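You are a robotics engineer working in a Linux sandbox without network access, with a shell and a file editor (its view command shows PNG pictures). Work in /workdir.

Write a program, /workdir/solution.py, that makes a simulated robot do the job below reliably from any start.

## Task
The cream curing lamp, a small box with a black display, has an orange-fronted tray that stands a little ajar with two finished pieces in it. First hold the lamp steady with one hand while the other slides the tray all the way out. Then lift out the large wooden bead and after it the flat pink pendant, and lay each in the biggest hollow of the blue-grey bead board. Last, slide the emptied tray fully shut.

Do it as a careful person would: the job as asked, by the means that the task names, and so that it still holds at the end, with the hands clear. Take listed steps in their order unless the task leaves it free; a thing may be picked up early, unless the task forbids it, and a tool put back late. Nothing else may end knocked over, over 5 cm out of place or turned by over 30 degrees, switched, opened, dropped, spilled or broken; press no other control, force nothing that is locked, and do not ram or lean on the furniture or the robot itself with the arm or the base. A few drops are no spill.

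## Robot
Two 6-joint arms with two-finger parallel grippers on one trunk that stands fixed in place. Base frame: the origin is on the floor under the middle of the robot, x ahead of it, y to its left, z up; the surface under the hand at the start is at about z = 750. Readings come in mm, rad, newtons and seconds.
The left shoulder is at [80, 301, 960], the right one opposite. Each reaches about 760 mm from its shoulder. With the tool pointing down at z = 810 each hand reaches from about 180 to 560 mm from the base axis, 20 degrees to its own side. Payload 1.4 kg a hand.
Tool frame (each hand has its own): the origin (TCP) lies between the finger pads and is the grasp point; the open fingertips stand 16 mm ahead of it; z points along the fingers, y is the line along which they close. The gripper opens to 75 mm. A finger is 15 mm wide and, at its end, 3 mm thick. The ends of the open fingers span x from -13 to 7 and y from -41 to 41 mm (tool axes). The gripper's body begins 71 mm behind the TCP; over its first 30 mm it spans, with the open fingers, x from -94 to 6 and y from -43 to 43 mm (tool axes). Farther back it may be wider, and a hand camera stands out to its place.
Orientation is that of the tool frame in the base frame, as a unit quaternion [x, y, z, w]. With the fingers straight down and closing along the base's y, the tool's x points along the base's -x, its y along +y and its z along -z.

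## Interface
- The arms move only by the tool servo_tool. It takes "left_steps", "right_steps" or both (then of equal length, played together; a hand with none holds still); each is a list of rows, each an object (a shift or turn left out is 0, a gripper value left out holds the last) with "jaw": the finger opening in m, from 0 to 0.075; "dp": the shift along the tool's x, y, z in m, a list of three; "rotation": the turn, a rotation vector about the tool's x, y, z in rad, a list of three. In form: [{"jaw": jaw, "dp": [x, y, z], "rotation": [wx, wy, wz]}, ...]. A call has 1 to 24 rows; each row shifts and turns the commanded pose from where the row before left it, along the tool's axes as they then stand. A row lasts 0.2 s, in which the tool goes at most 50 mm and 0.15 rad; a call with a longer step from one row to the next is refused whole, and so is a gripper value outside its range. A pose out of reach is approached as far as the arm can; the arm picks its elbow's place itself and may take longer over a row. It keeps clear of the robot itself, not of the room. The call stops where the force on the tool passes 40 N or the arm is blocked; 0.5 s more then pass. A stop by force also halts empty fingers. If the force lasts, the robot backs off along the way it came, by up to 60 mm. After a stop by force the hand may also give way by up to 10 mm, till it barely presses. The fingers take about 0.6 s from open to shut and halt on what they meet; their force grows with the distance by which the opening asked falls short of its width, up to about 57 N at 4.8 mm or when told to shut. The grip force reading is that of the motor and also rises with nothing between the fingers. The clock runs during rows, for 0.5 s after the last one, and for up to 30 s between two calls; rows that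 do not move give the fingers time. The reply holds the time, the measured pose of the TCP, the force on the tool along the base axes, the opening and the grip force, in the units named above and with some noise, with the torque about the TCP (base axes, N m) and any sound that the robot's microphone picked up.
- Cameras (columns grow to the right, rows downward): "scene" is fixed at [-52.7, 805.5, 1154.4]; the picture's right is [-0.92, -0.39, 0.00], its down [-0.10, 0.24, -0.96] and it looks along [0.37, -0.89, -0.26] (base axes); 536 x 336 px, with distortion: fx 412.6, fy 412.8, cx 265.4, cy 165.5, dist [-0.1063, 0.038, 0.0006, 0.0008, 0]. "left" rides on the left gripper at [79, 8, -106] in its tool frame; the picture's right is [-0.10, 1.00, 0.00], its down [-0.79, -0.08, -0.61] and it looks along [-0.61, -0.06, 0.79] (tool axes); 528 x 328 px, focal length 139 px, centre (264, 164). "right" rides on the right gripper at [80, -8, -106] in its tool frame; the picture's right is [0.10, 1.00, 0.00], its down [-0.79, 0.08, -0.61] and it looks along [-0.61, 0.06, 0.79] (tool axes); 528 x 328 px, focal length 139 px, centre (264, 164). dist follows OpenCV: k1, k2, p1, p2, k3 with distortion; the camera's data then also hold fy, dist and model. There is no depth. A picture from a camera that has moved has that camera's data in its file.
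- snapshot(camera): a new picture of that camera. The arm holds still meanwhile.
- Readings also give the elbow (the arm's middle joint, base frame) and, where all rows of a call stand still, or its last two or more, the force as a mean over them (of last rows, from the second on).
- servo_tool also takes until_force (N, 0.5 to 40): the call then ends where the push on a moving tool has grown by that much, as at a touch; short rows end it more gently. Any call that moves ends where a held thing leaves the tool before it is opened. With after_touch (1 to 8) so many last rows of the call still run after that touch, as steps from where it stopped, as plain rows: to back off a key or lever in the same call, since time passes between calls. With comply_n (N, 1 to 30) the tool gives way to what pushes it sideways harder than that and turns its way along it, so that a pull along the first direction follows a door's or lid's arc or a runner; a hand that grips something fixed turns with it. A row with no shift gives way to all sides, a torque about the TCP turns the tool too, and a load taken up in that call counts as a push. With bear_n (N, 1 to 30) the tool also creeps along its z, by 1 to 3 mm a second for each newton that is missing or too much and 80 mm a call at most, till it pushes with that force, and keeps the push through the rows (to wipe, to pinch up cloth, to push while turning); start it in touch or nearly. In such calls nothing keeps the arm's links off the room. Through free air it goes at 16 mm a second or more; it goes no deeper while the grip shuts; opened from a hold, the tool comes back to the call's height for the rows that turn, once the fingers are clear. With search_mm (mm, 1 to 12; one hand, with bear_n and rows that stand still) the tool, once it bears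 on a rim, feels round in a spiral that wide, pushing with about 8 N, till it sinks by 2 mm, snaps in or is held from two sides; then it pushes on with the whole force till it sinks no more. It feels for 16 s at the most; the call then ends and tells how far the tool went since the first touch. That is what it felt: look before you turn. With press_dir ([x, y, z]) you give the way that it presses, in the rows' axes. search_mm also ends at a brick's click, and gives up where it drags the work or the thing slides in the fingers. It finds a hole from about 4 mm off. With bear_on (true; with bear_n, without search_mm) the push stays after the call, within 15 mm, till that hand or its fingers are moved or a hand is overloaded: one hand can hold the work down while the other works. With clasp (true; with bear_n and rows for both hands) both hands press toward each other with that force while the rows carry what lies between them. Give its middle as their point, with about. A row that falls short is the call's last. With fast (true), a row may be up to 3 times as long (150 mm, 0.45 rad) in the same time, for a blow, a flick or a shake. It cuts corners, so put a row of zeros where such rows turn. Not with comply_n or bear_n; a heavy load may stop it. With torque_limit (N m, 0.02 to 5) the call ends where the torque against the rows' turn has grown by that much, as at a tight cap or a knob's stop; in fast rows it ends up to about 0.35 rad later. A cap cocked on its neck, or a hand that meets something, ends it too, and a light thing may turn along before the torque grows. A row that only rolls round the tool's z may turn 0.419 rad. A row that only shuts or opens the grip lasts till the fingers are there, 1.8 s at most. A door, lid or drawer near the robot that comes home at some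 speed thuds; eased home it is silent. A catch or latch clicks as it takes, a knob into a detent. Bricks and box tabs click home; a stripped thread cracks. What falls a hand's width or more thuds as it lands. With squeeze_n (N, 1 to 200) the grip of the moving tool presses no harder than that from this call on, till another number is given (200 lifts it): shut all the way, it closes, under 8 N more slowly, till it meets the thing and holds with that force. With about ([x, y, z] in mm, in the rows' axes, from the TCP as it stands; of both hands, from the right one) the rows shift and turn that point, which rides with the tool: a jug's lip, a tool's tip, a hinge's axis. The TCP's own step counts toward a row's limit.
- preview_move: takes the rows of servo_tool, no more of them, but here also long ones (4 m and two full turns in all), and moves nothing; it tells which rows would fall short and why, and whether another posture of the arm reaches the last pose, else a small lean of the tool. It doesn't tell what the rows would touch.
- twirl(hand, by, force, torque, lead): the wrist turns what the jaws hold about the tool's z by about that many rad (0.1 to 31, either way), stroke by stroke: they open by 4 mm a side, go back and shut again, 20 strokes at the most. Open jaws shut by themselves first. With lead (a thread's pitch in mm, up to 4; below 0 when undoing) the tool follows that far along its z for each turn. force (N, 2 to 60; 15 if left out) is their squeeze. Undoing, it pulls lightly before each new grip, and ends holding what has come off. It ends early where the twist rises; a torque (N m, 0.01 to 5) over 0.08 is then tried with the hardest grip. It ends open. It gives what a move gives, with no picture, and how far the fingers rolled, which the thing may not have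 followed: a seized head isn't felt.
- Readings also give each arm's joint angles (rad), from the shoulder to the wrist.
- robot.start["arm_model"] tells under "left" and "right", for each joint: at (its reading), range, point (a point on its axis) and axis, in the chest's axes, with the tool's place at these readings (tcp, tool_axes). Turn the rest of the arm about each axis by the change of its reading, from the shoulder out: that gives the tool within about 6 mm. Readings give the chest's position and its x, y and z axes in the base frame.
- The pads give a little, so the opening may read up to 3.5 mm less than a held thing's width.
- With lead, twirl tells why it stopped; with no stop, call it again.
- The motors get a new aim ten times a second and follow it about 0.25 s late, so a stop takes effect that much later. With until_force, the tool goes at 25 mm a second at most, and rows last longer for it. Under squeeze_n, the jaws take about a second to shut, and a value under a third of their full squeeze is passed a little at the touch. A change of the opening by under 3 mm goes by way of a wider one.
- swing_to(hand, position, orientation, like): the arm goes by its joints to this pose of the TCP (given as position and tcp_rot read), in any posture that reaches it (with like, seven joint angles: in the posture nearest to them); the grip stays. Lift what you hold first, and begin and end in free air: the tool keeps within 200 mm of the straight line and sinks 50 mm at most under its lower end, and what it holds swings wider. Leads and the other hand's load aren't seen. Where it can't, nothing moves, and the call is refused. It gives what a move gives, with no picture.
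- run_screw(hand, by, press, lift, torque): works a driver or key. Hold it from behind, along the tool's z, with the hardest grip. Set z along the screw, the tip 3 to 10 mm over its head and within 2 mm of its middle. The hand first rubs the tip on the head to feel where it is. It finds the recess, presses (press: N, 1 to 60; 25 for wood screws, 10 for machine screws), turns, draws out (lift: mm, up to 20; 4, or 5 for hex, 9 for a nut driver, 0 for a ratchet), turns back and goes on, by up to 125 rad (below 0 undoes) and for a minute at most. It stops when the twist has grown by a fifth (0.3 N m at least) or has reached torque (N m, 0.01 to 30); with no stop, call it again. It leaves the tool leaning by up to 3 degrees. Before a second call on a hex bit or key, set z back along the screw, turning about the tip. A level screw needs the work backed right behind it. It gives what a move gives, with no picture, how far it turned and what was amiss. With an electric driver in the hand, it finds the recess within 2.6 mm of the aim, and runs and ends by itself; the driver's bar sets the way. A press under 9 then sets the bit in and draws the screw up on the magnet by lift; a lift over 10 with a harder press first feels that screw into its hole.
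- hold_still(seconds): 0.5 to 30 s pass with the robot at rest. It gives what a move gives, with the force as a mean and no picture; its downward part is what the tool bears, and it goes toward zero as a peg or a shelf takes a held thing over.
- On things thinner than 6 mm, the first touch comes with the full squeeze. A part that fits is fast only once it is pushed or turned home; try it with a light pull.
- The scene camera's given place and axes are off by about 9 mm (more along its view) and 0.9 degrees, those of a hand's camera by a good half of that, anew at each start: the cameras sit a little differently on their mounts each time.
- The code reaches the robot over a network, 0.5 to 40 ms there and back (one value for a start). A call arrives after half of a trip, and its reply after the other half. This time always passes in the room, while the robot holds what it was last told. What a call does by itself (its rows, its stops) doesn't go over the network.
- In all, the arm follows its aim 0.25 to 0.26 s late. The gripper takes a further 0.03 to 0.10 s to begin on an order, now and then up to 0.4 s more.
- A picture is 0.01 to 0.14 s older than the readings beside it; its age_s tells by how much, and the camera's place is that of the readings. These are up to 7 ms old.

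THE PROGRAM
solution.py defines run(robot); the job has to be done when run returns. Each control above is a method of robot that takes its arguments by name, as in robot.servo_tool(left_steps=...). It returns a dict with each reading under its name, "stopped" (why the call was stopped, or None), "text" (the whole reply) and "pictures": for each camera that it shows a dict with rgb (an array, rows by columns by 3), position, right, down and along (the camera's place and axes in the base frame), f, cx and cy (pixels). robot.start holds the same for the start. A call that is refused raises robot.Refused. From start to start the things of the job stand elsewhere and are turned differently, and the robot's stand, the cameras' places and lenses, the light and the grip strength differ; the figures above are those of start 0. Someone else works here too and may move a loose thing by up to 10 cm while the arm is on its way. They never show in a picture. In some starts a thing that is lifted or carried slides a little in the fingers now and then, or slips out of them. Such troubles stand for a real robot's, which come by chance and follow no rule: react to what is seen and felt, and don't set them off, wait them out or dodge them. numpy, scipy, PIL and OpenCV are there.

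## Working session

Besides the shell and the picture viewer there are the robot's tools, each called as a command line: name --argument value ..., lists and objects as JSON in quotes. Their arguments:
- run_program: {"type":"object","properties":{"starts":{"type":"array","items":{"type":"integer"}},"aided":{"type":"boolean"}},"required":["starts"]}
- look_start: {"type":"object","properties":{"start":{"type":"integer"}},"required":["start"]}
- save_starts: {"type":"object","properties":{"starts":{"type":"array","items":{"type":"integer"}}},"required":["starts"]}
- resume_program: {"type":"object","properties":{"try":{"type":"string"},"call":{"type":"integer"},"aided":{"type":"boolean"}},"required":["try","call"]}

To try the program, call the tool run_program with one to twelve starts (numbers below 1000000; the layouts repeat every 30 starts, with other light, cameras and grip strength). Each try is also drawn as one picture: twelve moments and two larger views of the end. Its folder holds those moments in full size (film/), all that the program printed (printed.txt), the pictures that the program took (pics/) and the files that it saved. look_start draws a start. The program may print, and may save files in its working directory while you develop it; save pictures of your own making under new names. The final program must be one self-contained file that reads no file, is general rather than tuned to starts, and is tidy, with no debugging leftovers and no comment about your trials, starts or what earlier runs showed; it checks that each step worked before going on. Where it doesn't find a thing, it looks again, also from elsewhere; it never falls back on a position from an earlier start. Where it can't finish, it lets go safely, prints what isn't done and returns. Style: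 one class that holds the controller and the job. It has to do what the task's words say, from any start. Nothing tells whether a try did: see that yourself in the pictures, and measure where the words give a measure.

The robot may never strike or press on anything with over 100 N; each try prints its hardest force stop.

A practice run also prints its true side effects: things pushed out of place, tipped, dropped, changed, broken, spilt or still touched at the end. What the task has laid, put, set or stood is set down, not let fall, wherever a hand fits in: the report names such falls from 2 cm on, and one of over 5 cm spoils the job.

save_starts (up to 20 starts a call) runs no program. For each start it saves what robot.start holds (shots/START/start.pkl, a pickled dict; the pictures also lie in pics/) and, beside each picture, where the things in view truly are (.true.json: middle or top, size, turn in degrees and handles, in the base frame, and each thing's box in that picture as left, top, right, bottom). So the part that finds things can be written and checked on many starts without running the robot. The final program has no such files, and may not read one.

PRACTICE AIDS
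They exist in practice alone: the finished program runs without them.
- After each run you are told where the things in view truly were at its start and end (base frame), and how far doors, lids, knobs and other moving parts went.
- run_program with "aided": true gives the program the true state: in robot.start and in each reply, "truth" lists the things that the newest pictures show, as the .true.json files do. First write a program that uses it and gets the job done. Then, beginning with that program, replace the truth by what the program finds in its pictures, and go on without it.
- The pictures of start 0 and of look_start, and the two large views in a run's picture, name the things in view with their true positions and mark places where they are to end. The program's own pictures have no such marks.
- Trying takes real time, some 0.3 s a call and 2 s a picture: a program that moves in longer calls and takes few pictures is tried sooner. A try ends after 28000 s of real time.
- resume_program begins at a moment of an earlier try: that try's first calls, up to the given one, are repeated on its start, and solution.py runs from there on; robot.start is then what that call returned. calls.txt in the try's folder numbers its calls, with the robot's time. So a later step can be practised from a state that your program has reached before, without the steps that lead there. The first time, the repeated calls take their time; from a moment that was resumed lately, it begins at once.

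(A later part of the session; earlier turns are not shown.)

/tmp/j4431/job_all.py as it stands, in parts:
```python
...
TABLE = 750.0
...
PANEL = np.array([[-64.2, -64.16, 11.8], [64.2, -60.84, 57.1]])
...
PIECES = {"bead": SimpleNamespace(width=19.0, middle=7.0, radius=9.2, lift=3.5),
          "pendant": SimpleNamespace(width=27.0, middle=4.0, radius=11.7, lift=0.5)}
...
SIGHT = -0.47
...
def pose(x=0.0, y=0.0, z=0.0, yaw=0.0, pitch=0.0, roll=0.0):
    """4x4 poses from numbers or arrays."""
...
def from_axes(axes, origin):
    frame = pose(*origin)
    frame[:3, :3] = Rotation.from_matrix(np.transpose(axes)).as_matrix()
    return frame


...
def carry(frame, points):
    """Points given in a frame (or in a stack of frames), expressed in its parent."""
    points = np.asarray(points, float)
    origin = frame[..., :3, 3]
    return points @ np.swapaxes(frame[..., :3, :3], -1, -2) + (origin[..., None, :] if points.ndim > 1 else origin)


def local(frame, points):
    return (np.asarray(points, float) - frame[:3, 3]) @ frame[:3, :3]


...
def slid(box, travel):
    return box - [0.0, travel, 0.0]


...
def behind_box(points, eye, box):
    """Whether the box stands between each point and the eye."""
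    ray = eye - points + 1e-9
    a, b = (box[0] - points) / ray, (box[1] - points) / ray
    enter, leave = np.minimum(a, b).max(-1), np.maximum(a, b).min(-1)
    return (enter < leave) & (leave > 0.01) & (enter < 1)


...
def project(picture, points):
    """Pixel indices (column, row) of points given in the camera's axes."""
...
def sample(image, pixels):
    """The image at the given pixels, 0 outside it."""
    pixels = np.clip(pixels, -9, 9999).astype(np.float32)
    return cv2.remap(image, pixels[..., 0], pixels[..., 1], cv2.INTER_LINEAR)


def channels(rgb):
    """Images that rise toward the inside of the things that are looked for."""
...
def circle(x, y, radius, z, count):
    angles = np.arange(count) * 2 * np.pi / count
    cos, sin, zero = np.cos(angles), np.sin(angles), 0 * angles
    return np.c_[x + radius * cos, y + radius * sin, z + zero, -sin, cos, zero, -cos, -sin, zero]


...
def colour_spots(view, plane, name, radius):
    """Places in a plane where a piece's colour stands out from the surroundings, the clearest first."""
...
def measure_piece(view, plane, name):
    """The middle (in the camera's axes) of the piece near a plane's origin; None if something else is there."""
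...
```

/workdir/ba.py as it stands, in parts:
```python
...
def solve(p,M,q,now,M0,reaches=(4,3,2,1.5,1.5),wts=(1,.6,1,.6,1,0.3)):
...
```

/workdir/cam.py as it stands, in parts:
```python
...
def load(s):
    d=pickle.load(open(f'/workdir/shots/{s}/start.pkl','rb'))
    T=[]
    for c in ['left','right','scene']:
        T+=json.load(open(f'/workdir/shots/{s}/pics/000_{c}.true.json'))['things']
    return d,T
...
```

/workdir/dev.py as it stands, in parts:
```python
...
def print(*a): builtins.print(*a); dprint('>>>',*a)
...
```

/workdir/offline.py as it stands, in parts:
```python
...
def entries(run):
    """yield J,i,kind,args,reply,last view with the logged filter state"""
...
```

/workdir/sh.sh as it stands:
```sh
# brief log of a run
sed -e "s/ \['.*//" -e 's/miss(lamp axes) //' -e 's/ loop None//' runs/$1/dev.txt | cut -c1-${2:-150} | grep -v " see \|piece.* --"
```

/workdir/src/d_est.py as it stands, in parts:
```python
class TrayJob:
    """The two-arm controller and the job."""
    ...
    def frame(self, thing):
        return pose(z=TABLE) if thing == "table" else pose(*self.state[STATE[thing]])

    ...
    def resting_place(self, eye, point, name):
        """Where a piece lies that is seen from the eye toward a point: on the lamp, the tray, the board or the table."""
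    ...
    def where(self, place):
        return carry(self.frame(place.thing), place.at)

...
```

View /workdir/runs/018_start6/film.png

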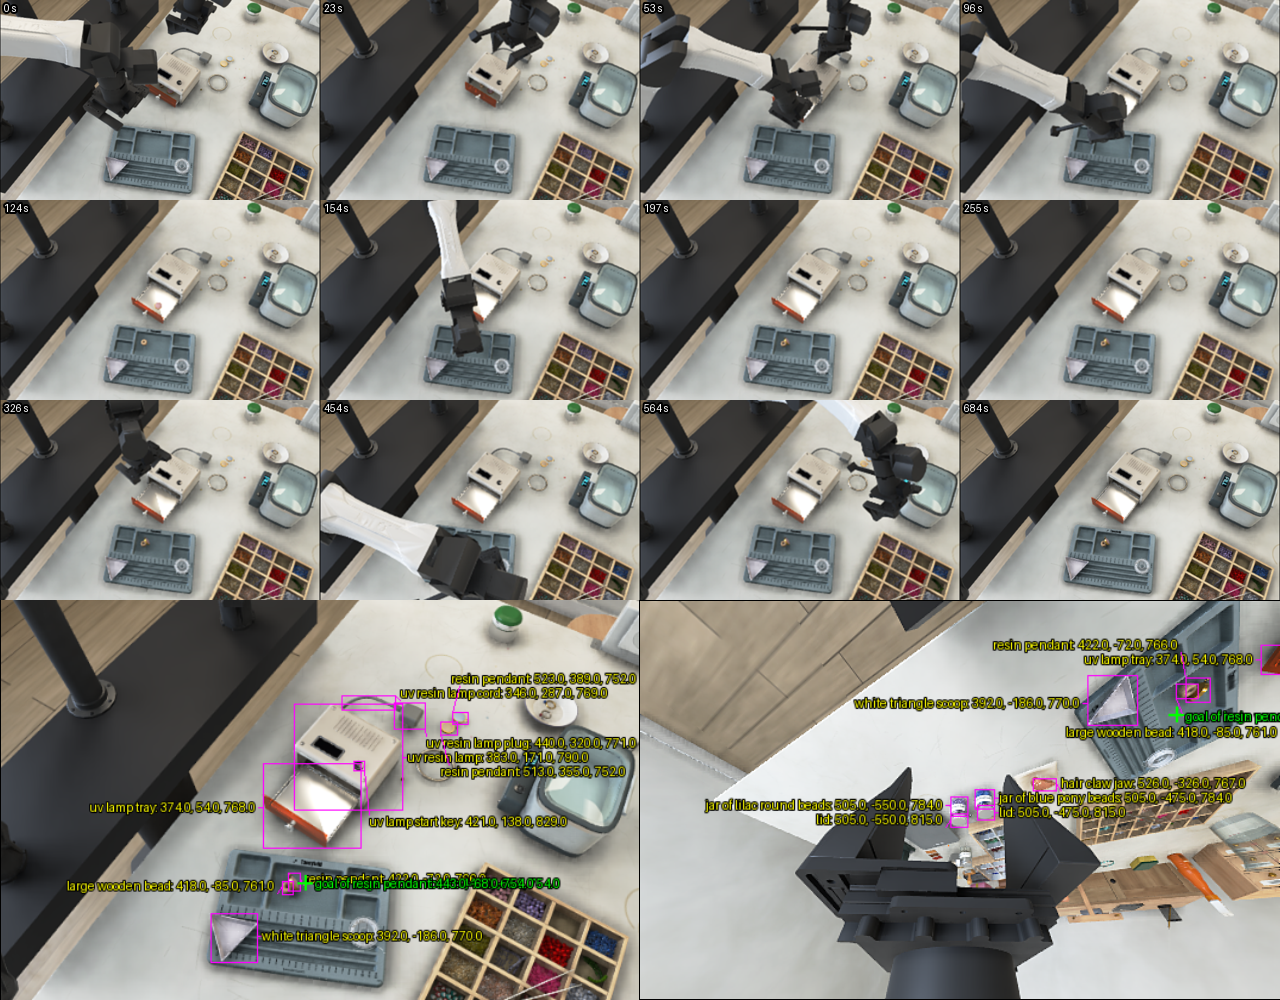

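```bash
cd /workdir && cat t17.py; sed -n 30,60p offline.py; for s in 8 9 10; do echo == $s; sh sh.sh 018_start$s 170 | tail -n +6; done
```

```text
from offline import *
ims=[]
for run,idx in [(a.split(':')[0],[int(x) for x in a.split(':')[1].split(',')]) for a in sys.argv[1:]]:
    for J,i,n,k,r,v in entries(run):
        if i-1 in idx:
            c=project(v.picture,local(J.eye(v),k['near'])); x,y=int(np.clip(c[0]-66,0,396)),int(np.clip(c[1]-50,0,228))
            a=v.picture['rgb'].copy(); a[v.free<.5]//=2
            b=np.repeat(np.clip((v.channels[k['name']]+.1)*420,0,255).astype(np.uint8)[...,None],3,2)
            ims+=[a[y:y+100,x:x+132].copy(),b[y:y+100,x:x+132].copy()]
        if i>max(idx)+1: break
mont(ims,'/tmp/a.png',4,3)
    J=TrayJob(SimpleNamespace(start=log[0][2]))
    for i,(n,k,r) in enumerate(log):
        J.read(r)
        for c,p in r.get('pictures',{}).items(): yield J,i,J.make_view(c,p),r
def entries(run):
    """yield J,i,kind,args,reply,last view with the logged filter state"""
    log=pickle.load(open(f'/workdir/runs/{run}/log.pkl','rb'))
    J=TrayJob(SimpleNamespace(start=log[0][2])); last=None; J.truth=[]
    for i,(n,k,r) in enumerate(log):
        if n in('state','note','piece'):
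            J.state=r['state'].copy(); J.travel=r['travel']; J.covariance=r['cov'].copy(); J.found=set(r['found'])
        else:
            J.read(r)
            for c,p in r.get('pictures',{}).items():
                st=J.state.copy(),J.covariance.copy(); last=J.make_view(c,p); J.state,J.covariance=st; J.truth=r.get('truth',[])
        yield J,i,n,k,r,last
== 8
[46 t61] leaned right [-1.5  1.7 -1.3] F [ 4.2  5.1 -2.1] slant 17.1 w 40.2
[59 t76] piece right bead tray [ -20.6 -142.8   14. ] err [-14.5   1.7  -3.7] 1
[60 t76] piece right pendant tray [  15.9 -131.4   14. ] loop 90.0 err [-13.4  -1.    0.4] 1
[61 t76] direct right 4.7 0.2 0.1 0.2
[75 t91] lower right [-2.3 -0.3 -3.3] F [-3.2 -1.7  0.7] slant 11.5 w 35.1
[77 t92] pick right [-2.8 -0.8 -3.8] F [0.5 1.9 0.3] slant 11.5 w 35.1
[79 t94] gripped right [-2.3 -0.3 -3.3] F [-1.9 -1.8  0.1] slant 11.5 w 17.9
[91 t109] lower right [ 1.2 -0.7 -2.8] F [-2.3 -0.7  2.4] slant 11.5 w 17.9
[93 t109] lay right [ 1.  -0.8 -3.2] F [ 4.8  1.1 -0.1] slant 11.5 w 17.9
[101 t116] piece right bead big hollow [20.9 43.5  4. ] err [-14.7   2.5  -7.8] 1
[109 t123] piece right pendant tray [  15.1 -130.8   14. ] loop 90.0 err [-14.   -0.2   0.8] 1
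[110 t123] direct right 1.7 0.2 0.1 0.2
[113 t126] piece right pendant tray [  16.5 -131.9   14. ] loop 300.0 err [-11.9  -1.3   0.6] 1
[117 t128] piece right pendant tray [   9.9 -153.    14. ] loop 120.0 err [-15.  -23.1  -0.8] 1
>>> Trouble: the pendant is no longer where it was.
[125 t136] piece right pendant tray [  15.5 -131.    14. ] loop 90.0 err [-13.6  -0.4   0.8] 1
[126 t136] direct right 1.7 0.2 0.1 0.2
[129 t139] piece right pendant tray [  16.1 -131.6   14. ] loop 300.0 err [-12.5  -1.2   0.7] 1
[133 t141] piece right pendant tray [  15.4 -130.3   14. ] loop 330.0 err [-13.5  -0.    0.8] 1
[138 t149] lower right [2.9 1.1 0.1] F [-4.6 -4.5  0.7] slant 11.5 w 43.3
[140 t149] pick right [ 1.8  1.4 -0.4] F [-3.2 -4.1  0.3] slant 11.5 w 43.3
[142 t152] gripped right [2.7 1.9 1.3] F [ 0.1 -0.3  0.6] slant 11.5 w 25.7
[155 t167] lower right [-0.8  2.5 -0.3] F [-0.1  0.3  1.5] slant 11.5 w 25.7
[157 t167] lay right [-1.1  2.5  0.2] F [-1.9 -0.1  1. ] slant 11.5 w 25.7
[165 t175] piece right bead big hollow [20.4 44.2  4. ] err [-15.9   1.9  -7.9] 1
[166 t175] piece right pendant big hollow [-20.3  43.1   4. ] loop 300.0 err [-18.5  -0.6  -3.2] 1
[171 t184] shut plan 0.6 left [-23.6  41.1  -0.2  -0.    0.3   0.2  -0. ]
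[171 t184] shut plan 0.8 right [35.4 38.3  0.1  0.2  0.3  0.   0.1]
[177 t192] front left [ 0.1 -0.4  1.2] F [-0.4  0.5  2. ] slant 19.2 w 0.0
[181 t200] leaned left [-0.8 -0.1  1.3] F [ 2.5 -4.2 -1.4] slant 20.3 w 0.0
[192 t216] piece right bead big hollow [19.6 44.3  4. ] err [-17.3   1.7  -7.8] 1
[193 t216] piece right pendant big hollow [-21.2  42.9   4. ] loop 310.0 err [-19.5  -0.8  -3.1] 1
[198 t218] piece right bead big hollow [17.7 43.3  4. ] err [-16.5  -0.5  -7.8] 1
[199 t218] piece right pendant big hollow [-23.6  42.4   4. ] loop 310.0 err [-19.   -3.6  -3.1] 1
>>> The job is done.
== 9
[59 t68] piece right bead tray [ -23.1 -117.5   14. ] err [ 1.1  0.7 -5.3] 1
[60 t68] piece right pendant tray [  14.6 -114.5   14. ] loop 90.0 err [ 2.  -2.7 -0.6] 1
[61 t68] direct right 0.3 -0.0 0.0 -0.0
[64 t71] piece right bead tray [ -21.5 -116.7   14. ] err [ 2.8  1.3 -5.2] 1
[68 t73] piece right bead tray [ -20.7 -117.2   14. ] err [ 3.3  0.7 -5.1] 1
[72 t77] lower right [ 0.5  0.4 -2.3] F [-1.1 -0.1  1.4] slant 0.0 w 35.1
[74 t78] pick right [ 0.5 -0.2 -1.9] F [1.2 2.3 0.8] slant 0.0 w 35.1
[76 t80] gripped right [ 0.8  0.1 -1.7] F [ 0.3 -1.1 -0.6] slant 0.0 w 18.0
[88 t94] lower right [ 0.2 -1.9 -2.4] F [-5.6 -3.7  1.9] slant 0.0 w 18.0
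[90 t95] lay right [ 0.3 -2.3 -2.1] F [6.6 2.3 1.1] slant 0.0 w 18.0
[98 t102] piece right bead big hollow [-30.   44.8   4. ] err [ 2.6 -0.4 -6.9] 1
[105 t105] piece right pendant tray [  15.3 -114.7   14. ] loop 90.0 err [ 2.5 -3.6 -0.3] 1
[106 t105] direct right 0.9 0.3 0.2 0.3
[109 t108] piece right pendant tray [  16.4 -116.3   14. ] loop 90.0 err [ 4.2 -5.4 -0.6] 1
[113 t110] piece right pendant tray [  15.7 -116.1   14. ] loop 270.0 err [ 3.6 -5.1 -0.6] 1
[117 t116] lower right [-0.4 -1.  -2.4] F [-1.4 -0.9  0.8] slant 17.2 w 43.8
[119 t118] lower right [-0.   1.   0.5] F [0.9 0.7 1.9] slant 17.2 w 43.8
[121 t118] pick right [-0.6  1.6 -0.2] F [ 0.1  0.9 -0.5] slant 17.2 w 43.8
[123 t120] gripped right [-0.6 -0.5 -0.4] F [-0.9 -1.4  0.6] slant 17.2 w 25.5
  !! 126 servo_tool stopped in row 8 (right hand): the held thing left the tool; the commanded pose is now the measured one ["right joints allow a turn about the tool's z
>>> Trouble: the right hand was stopped: stopped in row 8 (right hand): the held thing left the tool; the commanded pose is now the measured one.
>>> Trouble: the pendant slipped out of the fingers.
[133 t131] piece right pendant tray [  14.3 -114.3   14. ] loop 90.0 err [ 2.1 -3.3 -0.5] 1
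[134 t131] direct right 0.9 0.3 0.2 0.3
[137 t134] piece right pendant tray [  15.8 -115.7   14. ] loop 90.0 err [ 4.1 -5.1 -0.7] 1
[141 t136] piece right pendant tray [  15.7 -115.    14. ] loop 260.0 err [ 4.  -4.3 -0.7] 1
[145 t143] lower right [-0.2 -0.2 -1.5] F [-0.6 -0.1  1.3] slant 17.2 w 43.5
[147 t143] lower right [-0.1  0.3 -0.1] F [0.  1.  0.7] slant 17.2 w 43.5
[149 t144] pick right [ 1.3 -0.2  0.4] F [-0.1  0.2 -0.5] slant 17.2 w 43.5
[151 t146] gripped right [ 0.4 -0.2  0.3] F [0.9 1.8 0.3] slant 17.2 w 25.8
[163 t160] lower right [0.9 0.1 0.2] F [-1.2 -1.1  2.6] slant 17.2 w 25.8
[165 t161] lay right [ 0.8 -0.1 -0.2] F [1.3 1.1 0.9] slant 17.2 w 25.8
[173 t169] piece right bead big hollow [-29.8  44.4   4. ] err [ 4.  -0.4 -7.3] 1
[174 t169] piece right pendant big hollow [19.9 43.8  4. ] loop 20.0 err [ 2.4 -2.9 -2.4] 1
[178 t173] shut plan 0.7 left [-25.9  41.   -0.3   0.    0.4   0.1  -0.1]
[178 t173] shut plan 0.5 right [25.9 37.8 -0.2 -0.   0.3  0.   0. ]
[184 t186] front right [-0.2  0.6  0.1] F [-0.3  0.6  1.7] slant 19.0 w 0.0
[188 t194] leaned right [ 1.  -2.4  0.7] F [-1.8 -4.3  0.8] slant 17.4 w 0.0
[199 t210] piece right bead big hollow [-28.9  42.1   4. ] err [ 6.3 -2.9 -7.3] 1
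[200 t210] piece right pendant big hollow [20.5 42.3  4. ] loop 10.0 err [ 4.2 -4.7 -2.4] 1
[205 t212] piece right bead big hollow [-30.7  43.1   4. ] err [ 4.6 -2.5 -7.3] 1
[206 t212] piece right pendant big hollow [19.3 43.5  4. ] loop 10.0 err [ 3.  -4.1 -2.4] 1
>>> The job is done.
== 10
[52 t70] leaned left [-2.2 -1.  -2. ] F [-0.5  5.2 -2.2] slant 1.8 w 40.3
[65 t83] piece left bead tray [ -21.6 -117.1   14. ] err [ 5.6 -3.  -6.2] 1
[66 t83] piece left pendant tray [  15.6 -115.3   14. ] loop 90.0 err [ 2.3 -0.9 -1.3] 1
[67 t83] direct right 0.1 0.1 0.0 0.1
[71 t94] piece right bead tray [ -23.1 -117.9   14. ] err [ 5.8 -1.  -6.4] 1
[75 t96] piece right bead tray [ -22.6 -117.1   14. ] err [ 6.4 -2.  -6.5] 1
[80 t101] lower right [ 1.3 -1.8 -5.4] F [-0.3 -0.3  1.2] slant 5.7 w 35.0
[82 t102] lower right [ 0.5  0.5 -2.5] F [ 2.2 -0.   1.4] slant 5.7 w 35.0
[84 t103] pick right [ 1.3 -0.4 -2.2] F [-1.7 -0.8  0.3] slant 5.7 w 35.0
[86 t105] gripped right [ 1.4  0.4 -2.2] F [-1.3  0.2  1.2] slant 5.7 w 17.8
[98 t120] lower right [-0.1 -1.7 -3.2] F [0.2 0.2 1.4] slant 5.7 w 17.8
[100 t121] lower right [ 1.3 -2.4 -3.1] F [0.2 1.6 0.7] slant 5.7 w 17.8
[102 t121] lay right [ 1.1 -1.5 -2.7] F [ 0.2 -3.5  0.3] slant 5.7 w 17.8
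[110 t128] piece right bead big hollow [21.1 44.1  4. ] err [ 1.2 -3.7 -7.1] 1
[117 t132] piece right pendant tray [  15.5 -116.4   14. ] loop 90.0 err [ 1.5 -0.6 -1.7] 1
[118 t132] direct right 1.1 0.3 0.3 0.3
[121 t135] piece right pendant tray [  14.5 -115.2   14. ] loop 90.0 err [ 2.4 -0.2 -1.2] 1
[125 t137] piece right pendant tray [  14.9 -115.7   14. ] loop 250.0 err [ 1.8 -0.3 -1.2] 1
[129 t143] lower right [ 0.2 -1.1 -2.1] F [0.6 0.  1.4] slant 17.2 w 42.6
[131 t144] lower right [-0.8  0.1  0.5] F [ 3.7 -0.2  0.3] slant 17.2 w 42.6
[133 t145] pick right [-0.9 -0.6  0.5] F [ 5.9 -0.2 -0.2] slant 17.2 w 42.6
[135 t147] gripped right [-0.9 -0.6  0.5] F [ 3.8 -0.1  1.5] slant 17.2 w 25.7
[147 t162] lower right [ 0.9 -2.1 -0.6] F [0.8 0.5 2.5] slant 17.2 w 25.7
[149 t162] lay right [ 0.9 -1.9 -0.3] F [ 0.6 -0.7  0.1] slant 17.2 w 25.7
[157 t170] piece right bead big hollow [20.8 42.9  4. ] err [ 0.6 -4.4 -7.2] 1
[158 t170] piece right pendant big hollow [-19.6  42.4   4. ] loop 250.0 err [-2.1 -1.1 -1.9] 1
[163 t177] shut plan 0.5 left [-20.4  39.4  -3.1  -0.1  -0.3  -0.1  -0.1]
[163 t177] shut plan 0.5 right [-23.4  38.6  -3.1  -0.   -0.3  -0.   -0.1]
[169 t186] front left [-0.4  0.3  0.9] F [ 0.7 -1.   1.8] slant 23.7 w 0.0
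[173 t195] leaned left [-0.9 -3.1  0.4] F [ 1.  -6.   0.5] slant 16.9 w 0.0
[185 t211] piece right bead big hollow [20.6 43.8  4. ] err [-0.6 -5.6 -7.3] 1
[186 t211] piece right pendant big hollow [-19.5  43.6   4. ] loop 250.0 err [-3.4 -1.7 -2. ] 1
[191 t213] piece right bead big hollow [20.7 42.7  4. ] err [ 0.2 -6.9 -7.3] 1
[192 t213] piece right pendant big hollow [-19.4  41.9   4. ] loop 250.0 err [-2.3 -3.4 -2. ] 1
>>> The job is done.
```

```bash
cd /workdir && for r in runs/017_* runs/018_*; do echo == $r; grep -A3 "leaned" $r/dev.txt | grep "leaned\|see.*lamp" | sed -e 's/miss(lamp axes) //' | cut -c1-110; done; python3 t17.py 018_start6:106,171,195,206,388,607 018_start8:113,117
```

```text
== runs/017_start0
[46 t56] leaned right [0.5 0.8 2.3] F [-9.5  1.9 -2.7] slant 30.0 w 40.1
[209 t247] leaned left [-0.   0.2  0.2] F [-0.6 -4.3  1.4] slant 15.4 w 0.0
[212 t250] leaned left [-1.8  0.1  2.6] F [-0.3 -5.   1.6] slant 15.4 w 0.0
[217 t257] see left lamp OK 0.95/83/0.92/d9 trav -0.2 -0.0
[221 t265] see right lamp -- 0.00/0/0.00/d0g trav None -0.0
== runs/017_start1
[51 t83] leaned left [1.1 0.6 0.8] F [2.2 9.3 0.2] slant 14.5 w 40.0
[60 t99] see left lamp OK 0.88/74/0.64/d5 trav 96.5 95.0
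[63 t104] see left lamp OK 0.97/81/0.94/d3 trav 95.9 95.0
[66 t108] see left lamp OK 0.94/66/0.89/d3 trav 94.5 95.0
[188 t256] leaned left [0.4 0.1 2.7] F [-0.5 -3.4 -0.3] slant 25.8 w 0.0
[191 t258] leaned left [ 1.6 -0.5  0.3] F [-0.6 -6.8 -1.5] slant 25.8 w 0.0
[196 t264] see left lamp OK 0.94/82/0.95/d2 trav -0.1 -0.0
[201 t277] see right lamp -- 0.00/0/0.00/d0 trav None -0.0
== runs/017_start20
[44 t68] leaned left [-0.1  2.9 -0.3] F [ 2.7  1.8 -0.4] slant 6.1 w 40.0
[52 t81] see left lamp OK 0.98/86/0.90/d2 trav 94.6 95.0
[55 t84] see left lamp OK 0.99/79/0.95/d4 trav 95.4 95.0
[161 t203] leaned left [-0.  -2.3 -0.3] F [ 3.9 -3.   1.3] slant 18.1 w 0.0
[166 t210] see left lamp OK 0.91/80/0.94/d63 0.91/80/0.94/d63 trav 0.7 0.1
[170 t218] see right lamp -- 0.12/0/0.00/d1 trav None 0.1
== runs/017_start27
[46 t69] leaned left [ 2.3  2.4 -2.3] F [-3.  1. -1.] slant 1.7 w 40.1
[55 t86] see left lamp OK 0.90/78/0.91/d3 trav 95.0 95.0
[58 t89] see left lamp OK 0.99/78/0.89/d3 trav 94.7 95.0
[167 t216] leaned left [ 0.2 -2.5  0.1] F [-0.5 -0.4  0. ] slant 19.2 w 0.0
[172 t224] see left lamp OK 0.95/84/0.95/d4 trav 0.3 -0.0
[177 t234] see right lamp -- 0.00/0/0.00/d0 trav None -0.0
== runs/018_start10
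[49 t67] leaned left [-1.8 -0.8 -1.1] F [-0.9  3.9 -1.2] slant 1.8 w 40.3
[52 t70] leaned left [-2.2 -1.  -2. ] F [-0.5  5.2 -2.2] slant 1.8 w 40.3
[60 t82] see left lamp OK 0.90/79/0.92/d9 trav 95.9 95.0
[63 t83] see left lamp OK 0.96/80/0.93/d2 trav 94.8 95.0
[173 t195] leaned left [-0.9 -3.1  0.4] F [ 1.  -6.   0.5] slant 16.9 w 0.0
[178 t202] see left lamp OK 0.95/84/0.92/d6 trav 1.4 1.1
[183 t211] see right lamp -- 0.00/0/0.00/d0 trav None 1.1
== runs/018_start11
[45 t65] leaned right [-1.6  1.6  0.1] F [ 1.   4.1 -1.1] slant 3.7 w 40.0
[53 t77] see right lamp OK 0.95/83/0.91/d8 trav 94.9 94.9
[56 t81] see right lamp OK 0.92/72/0.93/d1 trav 95.1 94.9
[164 t194] leaned right [-0.  -0.6  1.2] F [-0.4 -5.6  1.3] slant 18.3 w 0.0
[170 t207] see right lamp OK 0.95/83/0.93/d3 trav 1.1 -0.0
[173 t210] see right lamp -- 0.00/0/0.00/d0 trav None -0.0
== runs/018_start3
[45 t56] leaned left [-0.2  3.  -0.3] F [3.4 3.7 0.1] slant 9.4 w 40.1
[54 t70] see left lamp OK 0.81/71/0.93/d3 trav 95.4 95.0
[57 t72] see left lamp OK 0.90/64/0.89/d2 trav 93.6 95.0
[176 t184] leaned left [ 0.8 -2.6 -0.4] F [ 0.7 -2.5 -1.5] slant 17.9 w 0.0
[181 t191] see left lamp OK 0.89/79/0.93/d4 trav 0.2 -0.0
[186 t201] see right lamp -- 0.00/0/0.00/d0 trav None -0.0
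== runs/018_start4
[45 t60] leaned left [ 1.5  0.7 -2. ] F [-0.7  3.1 -1.3] slant 4.8 w 40.0
[53 t73] see left lamp OK 0.98/86/0.91/d5 trav 95.2 95.0
[56 t75] see left lamp OK 1.00/84/0.87/d3 trav 95.0 95.0
[161 t192] leaned left [-0.3 -1.9  1.7] F [ 1.8 -8.6  2.7] slant 15.6 w 0.0
[166 t199] see left lamp OK 0.92/80/0.91/d18 trav -0.4 -0.0
[170 t206] see right lamp -- 0.88/3/0.00/d0 trav None -0.0
== runs/018_start6
[46 t54] leaned right [-2.6  0.8 -1.8] F [ 4.   4.2 -1.6] slant 8.9 w 40.0
[55 t72] see right lamp OK 0.96/80/0.86/d3 trav 95.2 95.0
[58 t74] see right lamp OK 0.91/64/0.75/d24 trav 95.3 95.0
== runs/018_start7
[46 t61] leaned left [ 2.2  1.4 -1.6] F [-0.1  2.3 -1.3] slant 7.3 w 40.0
[54 t75] see left lamp OK 0.97/81/0.93/d10 trav 95.0 95.0
[57 t76] see left lamp OK 0.91/66/0.96/d4 trav 95.3 95.0
[254 t302] leaned left [ 0.1 -1.3  2.3] F [ 2.2 -4.7 -0.8] slant 16.0 w 0.0
[260 t314] see left lamp OK 0.93/81/0.94/d2 trav 0.4 -0.0
[265 t326] see right lamp OK 0.84/24/0.00/d4 trav None -0.0
== runs/018_start8
[46 t61] leaned right [-1.5  1.7 -1.3] F [ 4.2  5.1 -2.1] slant 17.1 w 40.2
[54 t72] see right lamp OK 0.98/84/0.90/d18 trav 94.9 95.0
[57 t76] see right lamp OK 0.84/32/0.00/d14 trav 96.0 95.0
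[181 t200] leaned left [-0.8 -0.1  1.3] F [ 2.5 -4.2 -1.4] slant 20.3 w 0.0
[186 t207] see left lamp OK 0.93/78/0.94/d18 trav -0.2 0.0
[190 t216] see right lamp -- 0.00/0/0.00/d0 trav None 0.0
== runs/018_start9
[46 t54] leaned right [-2.4  1.7 -0.6] F [-0.1  2.4  0.3] slant 2.7 w 40.3
[54 t66] see right lamp OK 0.96/85/0.91/d6 trav 95.2 95.0
[57 t68] see right lamp OK 0.95/82/0.93/d4 trav 94.9 95.0
[188 t194] leaned right [ 1.  -2.4  0.7] F [-1.8 -4.3  0.8] slant 17.4 w 0.0
[194 t206] see right lamp OK 0.98/82/0.93/d3 trav 0.1 -0.0
[197 t210] see right lamp -- 0.00/0/0.00/d0 trav None -0.0
```

View /tmp/a.png

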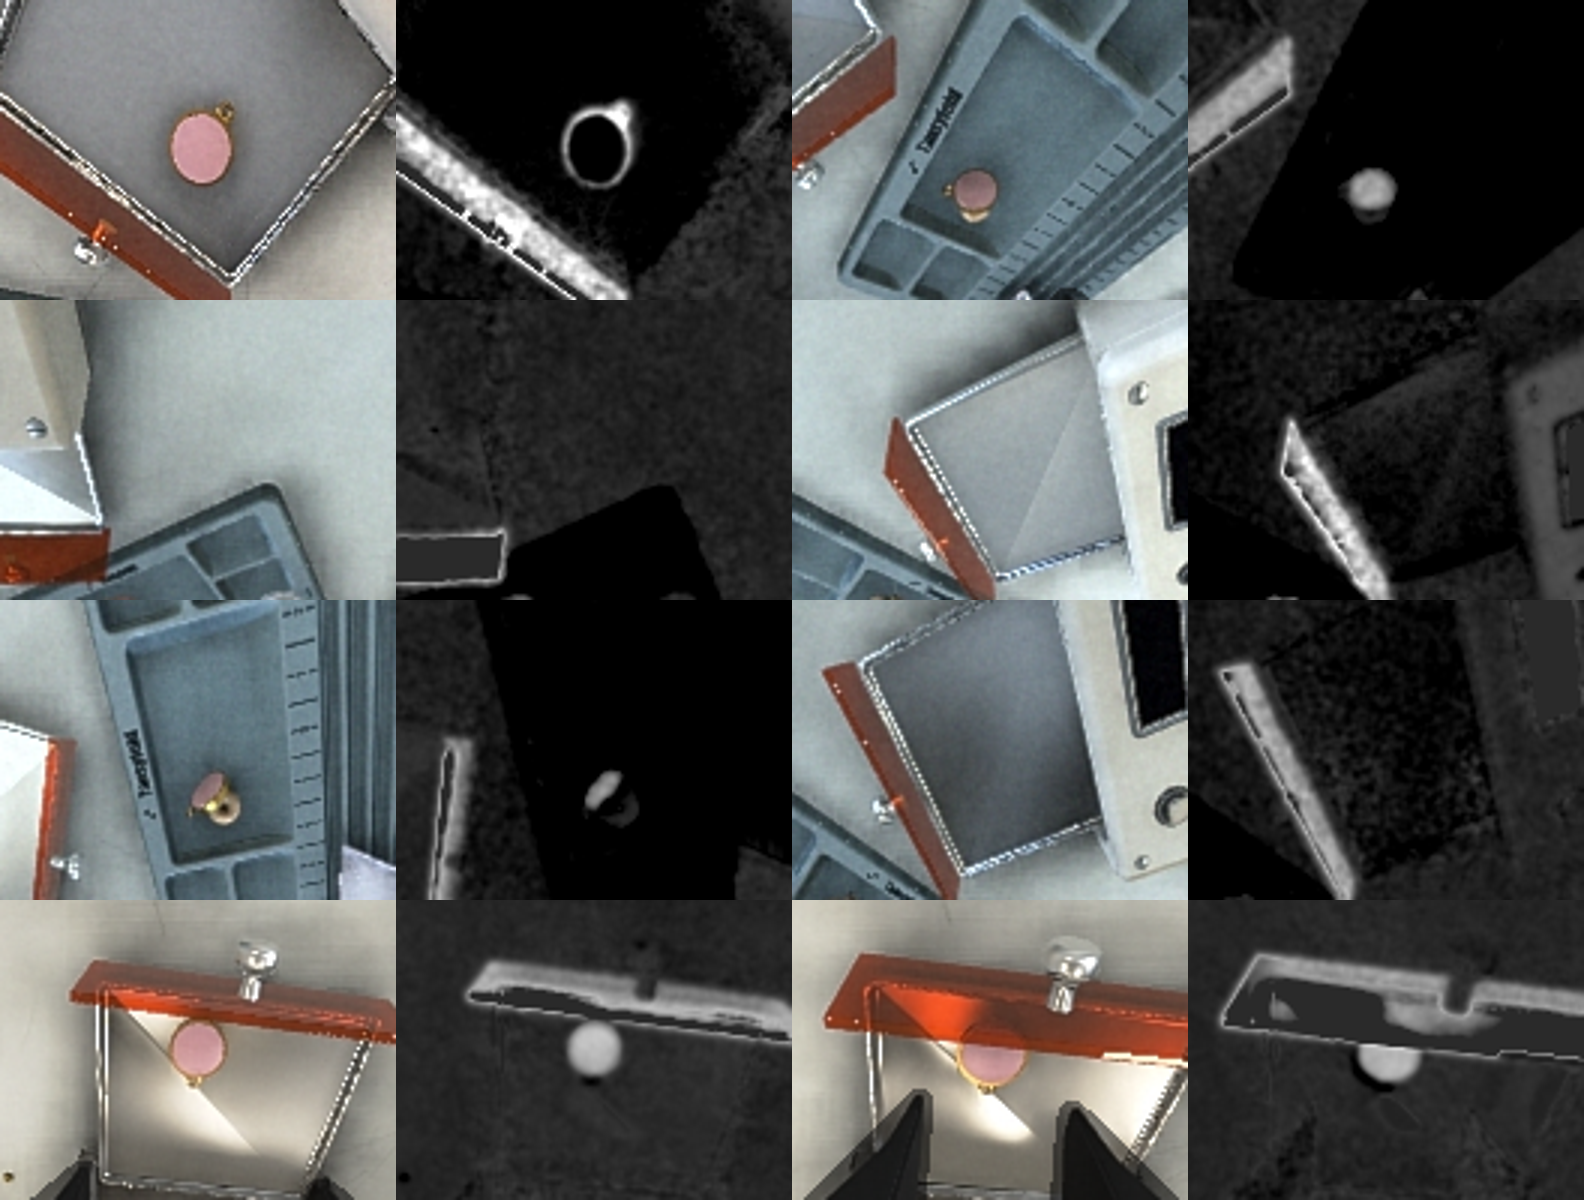

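```bash
cd /workdir && cat > t31.py <<'EOF'
"""all piece candidates in all hand views of some runs, with features and crops"""
from offline import *
out=[]
for run in sys.argv[2:]:
    seenv=None
    pend=None
    E=list((J.state.copy(),J.travel,set(J.found),i,n,v,list(J.truth),dict(J.jaws)) for J,i,n,k,r,v in entries(run))
    log=pickle.load(open(f'/workdir/runs/{run}/log.pkl','rb')); J=TrayJob(SimpleNamespace(start=log[0][2]))
    for a,b in zip(E,E[1:]+[None]):
        st,trav,found,i,n,v,T,jaws=a
        if b is not None and b[5] is v: continue
        if v is None or v.camera=='scene' or not {'lamp','board'}<=found: continue
        J.state=st; J.travel=trav; J.found=found
        eye=J.eye(v)
        d=eye[:3,:3]@[0,np.sin(SIGHT),np.cos(SIGHT)]
        if d[2]>-.3: continue
        near=eye[:3,3]+d*(TABLE+5-eye[2,3])/d[2]
        for name in PIECES:
            plane=pose(*near)@pose(z=PIECES[name].middle)
            for spot in colour_spots(v,np.linalg.solve(eye,plane),name,300)[:40]:
                pl=J.resting_place(eye[:3,3],carry(plane,spot),name)
                P=np.linalg.solve(eye,J.frame(pl.thing)@pose(*pl.at)@pose(z=PIECES[name].middle))
                m=measure_piece(v,P,name)
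                if m is None: continue
                pl=J.resting_place(eye[:3,3],carry(eye,m),name); w=J.where(pl)
                tt=min(T,key=lambda t:np.linalg.norm(np.array(t.get('centre',t.get('top',[0,0,0])))[:2]-w[:2]),default=None)
                nm='large wooden bead' if name=='bead' else 'resin pendant'
                same=[t for t in T if t['name']==nm and np.linalg.norm(np.array(t['centre'])[:2]-w[:2])<25]
                P=np.linalg.solve(eye,J.frame(pl.thing)@pose(*pl.at)@pose(z=PIECES[name].middle))
                if name=='bead':
                    sight=m/np.linalg.norm(m); across=np.cross([0,1,0],sight)/np.hypot(sight[0],sight[2]); P=from_axes([across,np.cross(sight,across),sight],m)
                sp=circle(0,0,1,0,32)[:,:3]; rr=np.arange(0,2.4,.04); px=project(v.picture,carry(P,PIECES[name].radius*rr[:,None]*sp[:,None]))
                tint=sample(v.channels['tint'],px); c=project(v.picture,m); R=2.6*PIECES[name].radius*v.picture['f']/m[2]
                M=np.array([[R/24,0,c[0]-R],[0,R/24,c[1]-R]]); crop=cv2.warpAffine(v.picture['rgb'],M,(48,48),flags=cv2.WARP_INVERSE_MAP|cv2.INTER_CUBIC)
                out.append(dict(run=run,i=i,name=name,on=pl.on,w=w,true=bool(same),near=tt and tt['name'],shape=v.shapes[-1][1:],tint=tint,crop=crop,dist=np.linalg.norm(m),steep=(eye[2,3]-w[2])/np.linalg.norm(m),jaw=jaws[v.camera],panel=bool(behind_box(local(J.frame('lamp'),w+[0,0,PIECES[name].middle]),local(J.frame('lamp'),eye[:3,3]),slid(PANEL,trav)+[[-3],[3]]))))
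    print(run,len(out),flush=True)
pickle.dump(out,open(sys.argv[1],'wb'))
EOF
(python3 t31.py /tmp/c1.pkl 017_start0 017_start1 017_start20 017_start27 018_start3 018_start4 018_start7 > /tmp/a.txt 2>&1 & python3 t31.py /tmp/c2.pkl 018_start6 018_start8 018_start9 018_start10 018_start11 > /tmp/b.txt 2>&1; wait); cat /tmp/a.txt /tmp/b.txt
```

```text
017_start0 36
017_start1 92
017_start20 130
017_start27 163
018_start3 206
018_start4 233
018_start7 275
018_start6 231
018_start8 270
018_start9 304
018_start10 332
018_start11 364
```

```bash
cd /workdir && cat > t32.py <<'EOF'
import pickle,numpy as np,cv2,sys
np.set_printoptions(precision=2,suppress=True,linewidth=200)
C=pickle.load(open('/tmp/c1.pkl','rb'))+pickle.load(open('/tmp/c2.pkl','rb'))
rr=np.arange(0,2.4,.04)
def sheet(L,w=30):
    L=[c['crop'] for c in L]; L+=[np.zeros_like(L[0])]*(-len(L)%w)
    return np.vstack([np.hstack(L[i:i+w]) for i in range(0,len(L),w)]+[np.full((6,48*w,3),255,np.uint8)])
rows=[]
for name in('bead','pendant'):
    for true in(True,False):
        L=[c for c in C if c['name']==name and (c['true'] and c['on']!='table' or c['true'] and c['near'] and 'start7' in c['run'])==true]
        rows.append(sheet(L))
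        F=np.array([[*np.median(c['tint'][:,(rr<.75)&(rr>.3)].reshape(-1,3),0),*np.median(c['tint'][:,(rr>1.45)&(rr<2.2)].reshape(-1,3),0),np.mean(c['tint'][:,(rr>1.45)&(rr<2.2),0]<.09),c['shape'][2],c['shape'][3],c['dist'],c['steep'],c['panel']] for c in L])
        print(name,true,len(L))
        for p in(0,5,25,50,75,95,100): print(p,np.percentile(F,p,axis=0))
cv2.imwrite('/tmp/a.png',np.vstack(rows)[...,::-1])
EOF
python3 t32.py
```

```text
bead True 155
0 [  0.1    0.12  -1.12  -0.16  -0.11  -1.21   0.45   0.81   0.75 127.77   0.31   0.  ]
5 [  0.14   0.16  -0.77  -0.15  -0.08  -1.03   0.72   1.03   0.8  162.93   0.62   0.  ]
25 [  0.16   0.19  -0.54  -0.14  -0.06  -0.88   0.95   1.11   0.94 211.13   0.82   0.  ]
50 [  0.17   0.21  -0.42  -0.13  -0.05  -0.8    1.     1.13   1.   226.07   0.94   0.  ]
75 [  0.18   0.22  -0.32  -0.01  -0.02  -0.69   1.     1.15   1.   277.89   1.01   0.  ]
95 [  0.2    0.26  -0.22   0.03   0.04  -0.05   1.     1.2    1.   364.6    1.03   0.  ]
100 [  0.23   0.45  -0.15   0.13   0.07   0.16   1.     1.28   1.   507.02   1.03   0.  ]
bead False 261
0 [  0.05   0.08  -1.44  -0.13  -0.07  -1.17   0.     0.8    0.75 155.99   0.26   0.  ]
5 [  0.09   0.15  -1.34  -0.     0.    -0.79   0.     0.81   0.75 276.57   0.33   0.  ]
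25 [  0.13   0.18  -1.2    0.01   0.02  -0.61   0.01   0.87   0.75 390.12   0.42   0.  ]
50 [  0.23   0.31  -1.07   0.13   0.17  -0.49   0.2    0.93   0.78 443.5    0.51   0.  ]
75 [  0.26   0.37  -0.26   0.16   0.21  -0.15   0.98   1.06   0.84 499.88   0.65   0.  ]
95 [  0.46   0.49  -0.08   0.19   0.25  -0.02   1.     1.22   0.97 584.08   0.86   0.  ]
100 [  0.5    0.6    0.01   0.47   0.29   0.03   1.     1.29   1.   687.21   1.09   1.  ]
pendant True 144
0 [  0.16  -0.12  -0.66  -0.16  -0.11  -1.35   0.59   0.85   0.75 142.85   0.47   0.  ]
5 [  0.2   -0.09  -0.41  -0.14  -0.07  -0.98   0.68   0.92   0.91 159.53   0.68   0.  ]
25 [  0.24  -0.08  -0.29  -0.13  -0.05  -0.78   0.92   1.01   1.   204.76   0.82   0.  ]
50 [  0.26  -0.07  -0.22   0.    -0.01  -0.59   0.99   1.05   1.   218.02   0.92   0.  ]
75 [  0.27  -0.06  -0.15   0.02   0.03  -0.35   1.     1.09   1.   235.72   1.01   0.  ]
95 [  0.29  -0.03  -0.05   0.05   0.06   0.07   1.     1.19   1.   379.91   1.02   0.  ]
100 [  0.3    0.01  -0.     0.07   0.14   0.2    1.     1.24   1.   484.81   1.02   1.  ]
pendant False 79
0 [  0.13  -0.53  -1.32  -0.13  -0.05  -1.07   0.     0.8    0.75 158.8    0.39   0.  ]
5 [  0.14  -0.4   -1.3   -0.02   0.01  -0.96   0.     0.81   0.75 194.36   0.44   0.  ]
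25 [  0.22  -0.18  -1.06   0.14   0.13  -0.89   0.     0.89   0.78 307.78   0.51   0.  ]
50 [  0.29  -0.08  -0.92   0.17   0.17  -0.8    0.     1.01   0.84 386.85   0.59   0.  ]
75 [  0.32  -0.03  -0.83   0.19   0.2   -0.67   0.23   1.18   0.88 429.29   0.67   0.  ]
95 [  0.45   0.13  -0.68   0.22   0.22  -0.48   0.81   1.31   1.   478.53   0.88   0.1 ]
100 [  0.62   0.25  -0.11   0.28   0.24  -0.18   1.     1.32   1.   560.42   1.01   1.  ]
```

View /tmp/a.png

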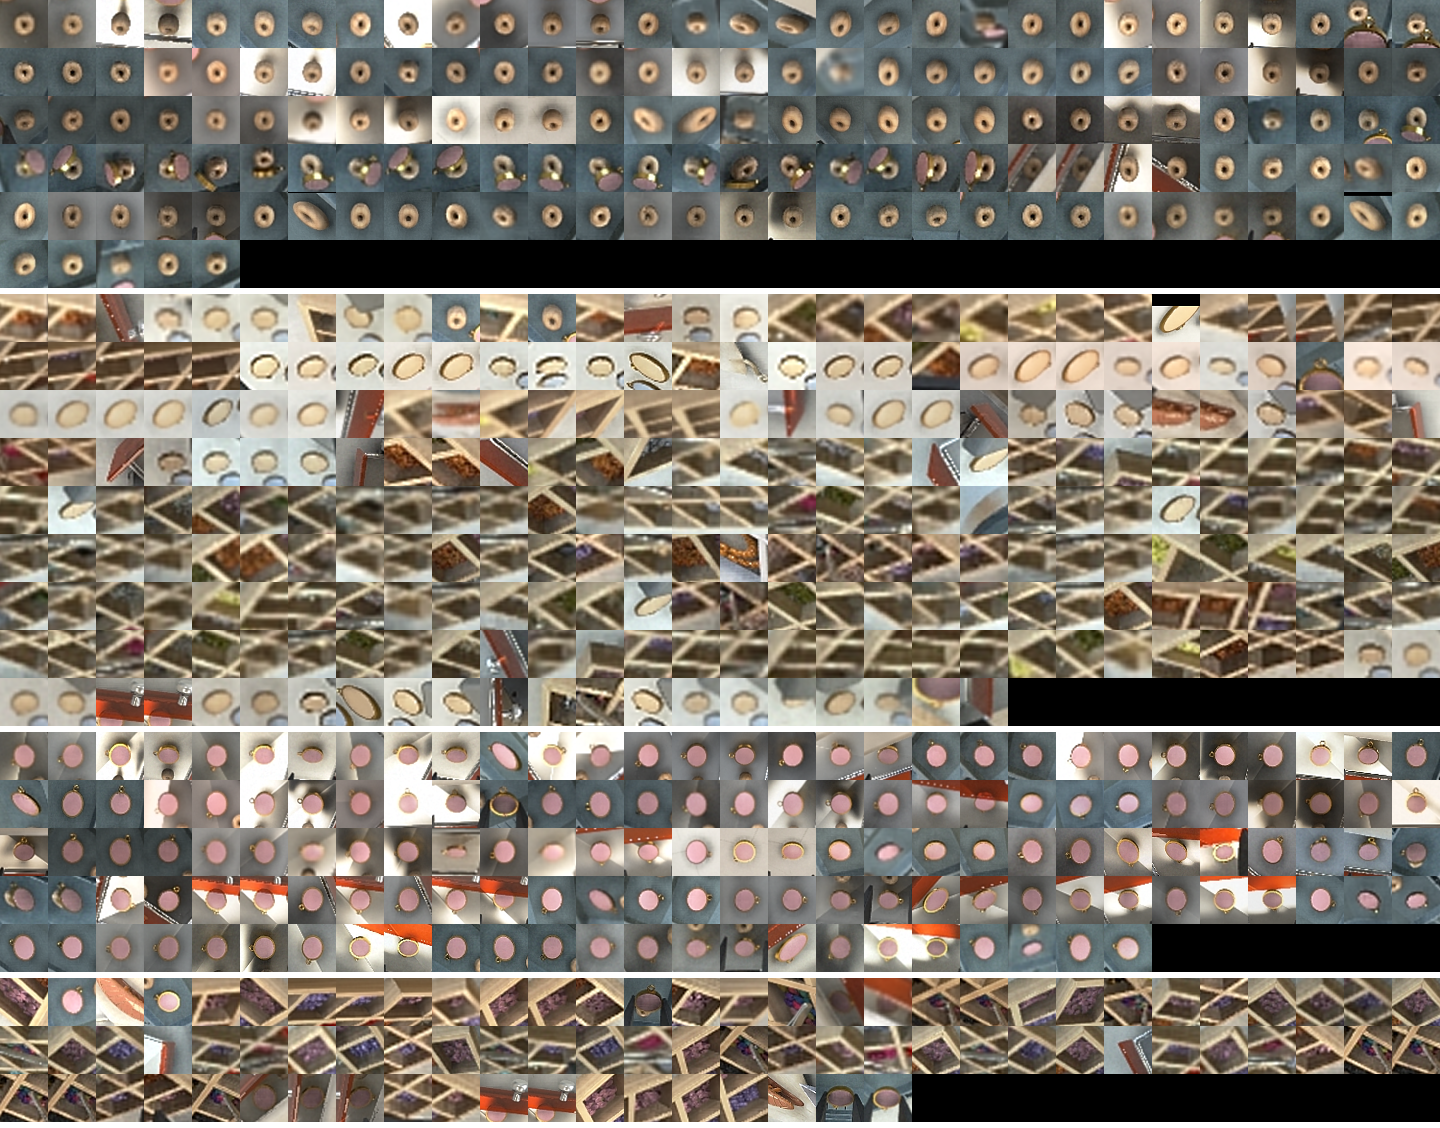

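```bash
cd /workdir && cat > t33.py <<'EOF'
import pickle,numpy as np,cv2,sys
np.set_printoptions(precision=2,suppress=True,linewidth=200)
C=pickle.load(open('/tmp/c1.pkl','rb'))+pickle.load(open('/tmp/c2.pkl','rb'))
rr=np.arange(0,2.4,.04)
def feat(c):
    t=c['tint']; inn=t[:,(rr<.7)].reshape(-1,3); ring=t[:,(rr>1.45)&(rr<1.9)]
    m=np.median(inn,0)
    return [*m,inn[:,2].std(),m[0]/max(m[1],.01),np.mean(ring[...,0]<.09),m[2]-np.median(ring[...,2]),c['shape'][2],c['shape'][3],c['dist'],c['steep']]
print('red yel light std ratio ringshare dlight size round dist steep')
for tag,L in (('bead',[c for c in C if c['name']=='bead' and c['true']]),('bead near',[c for c in C if c['name']=='bead' and c['true'] and c['dist']<300]),('bead table',[c for c in C if c['name']=='bead' and c['true'] and c['on']=='table']),('amber',[c for c in C if c['name']=='bead' and not c['true'] and c['near']=='resin pendant' and c['on']=='table']),('amber near',[c for c in C if c['name']=='bead' and not c['true'] and c['near']=='resin pendant' and c['on']=='table' and c['dist']<330]),('pend',[c for c in C if c['name']=='pendant' and c['true']])):
    F=np.array([feat(c) for c in L]); print(tag,len(L))
    for p in(0,5,50,95,100): print('  ',p,np.percentile(F,p,axis=0))
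EOF
python3 t33.py
```

```text
red yel light std ratio ringshare dlight size round dist steep
bead 155
   0 [  0.12   0.14  -1.18   0.1    0.44   0.44  -0.73   0.81   0.75 127.77   0.31]
   5 [  0.15   0.17  -0.87   0.14   0.56   0.7   -0.41   1.03   0.8  162.93   0.62]
   50 [  0.19   0.23  -0.58   0.32   0.84   1.     0.22   1.13   1.   226.07   0.94]
   95 [  0.22   0.3   -0.31   0.62   0.95   1.     0.48   1.2    1.   364.6    1.03]
   100 [  0.26   0.5   -0.18   0.78   1.04   1.     0.76   1.28   1.   507.02   1.03]
bead near 125
   0 [  0.12   0.15  -1.18   0.13   0.44   0.44  -0.73   0.81   0.75 127.77   0.56]
   5 [  0.16   0.18  -0.87   0.19   0.69   0.72  -0.47   1.04   0.84 159.09   0.73]
   50 [  0.19   0.23  -0.58   0.34   0.84   1.     0.22   1.14   1.   221.43   0.97]
   95 [  0.22   0.27  -0.34   0.62   0.95   1.     0.49   1.2    1.   284.38   1.03]
   100 [  0.22   0.44  -0.18   0.78   1.     1.     0.76   1.28   1.   297.41   1.03]
bead table 3
   0 [  0.16   0.19  -0.49   0.23   0.8    1.    -0.33   1.09   0.84 164.41   0.72]
   5 [  0.16   0.19  -0.47   0.24   0.8    1.    -0.31   1.09   0.85 169.18   0.74]
   50 [  0.17   0.21  -0.27   0.32   0.8    1.    -0.17   1.09   0.91 212.13   0.86]
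   95 [  0.19   0.24  -0.26   0.34   0.91   1.    -0.15   1.11   0.99 214.84   0.99]
   100 [  0.19   0.24  -0.26   0.34   0.92   1.    -0.15   1.11   1.   215.14   1.  ]
amber 61
   0 [  0.06   0.11  -1.12   0.01   0.35   0.39  -0.31   0.88   0.75 155.99   0.49]
   5 [  0.07   0.15  -0.28   0.02   0.44   0.93  -0.1    1.     0.75 331.83   0.52]
   50 [  0.09   0.17  -0.09   0.03   0.55   1.    -0.03   1.16   0.84 404.05   0.68]
   95 [  0.14   0.19  -0.05   0.09   0.82   1.     0.03   1.28   1.   460.78   0.78]
   100 [  0.5    0.2    0.01   0.16   2.58   1.     0.07   1.29   1.   560.65   1.  ]
amber near 2
   0 [  0.09   0.2   -1.12   0.02   0.46   0.39  -0.31   1.01   0.75 155.99   0.72]
   5 [  0.11   0.2   -1.06   0.02   0.57   0.42  -0.3    1.02   0.75 158.43   0.74]
   50 [  0.3    0.2   -0.56   0.04   1.52   0.66  -0.15   1.06   0.75 180.41   0.86]
   95 [  0.48   0.2   -0.05   0.06   2.47   0.9   -0.01   1.1    0.75 202.38   0.99]
   100 [  0.5    0.2    0.01   0.07   2.58   0.92   0.01   1.11   0.75 204.83   1.  ]
pend 148
   0 [  0.17  -0.12  -1.1    0.01  16.85   0.48  -0.52   0.85   0.75 142.85   0.47]
   5 [  0.2   -0.1   -0.56   0.01  19.81   0.66  -0.27   0.92   0.91 159.95   0.68]
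   50 [  0.26  -0.07  -0.23   0.02  25.6    0.98   0.37   1.05   1.   218.17   0.92]
   95 [  0.29  -0.04  -0.05   0.04  28.82   1.     0.74   1.18   1.   377.62   1.02]
   100 [  0.3    0.01  -0.     0.09  30.43   1.     1.17   1.24   1.   484.81   1.02]
```

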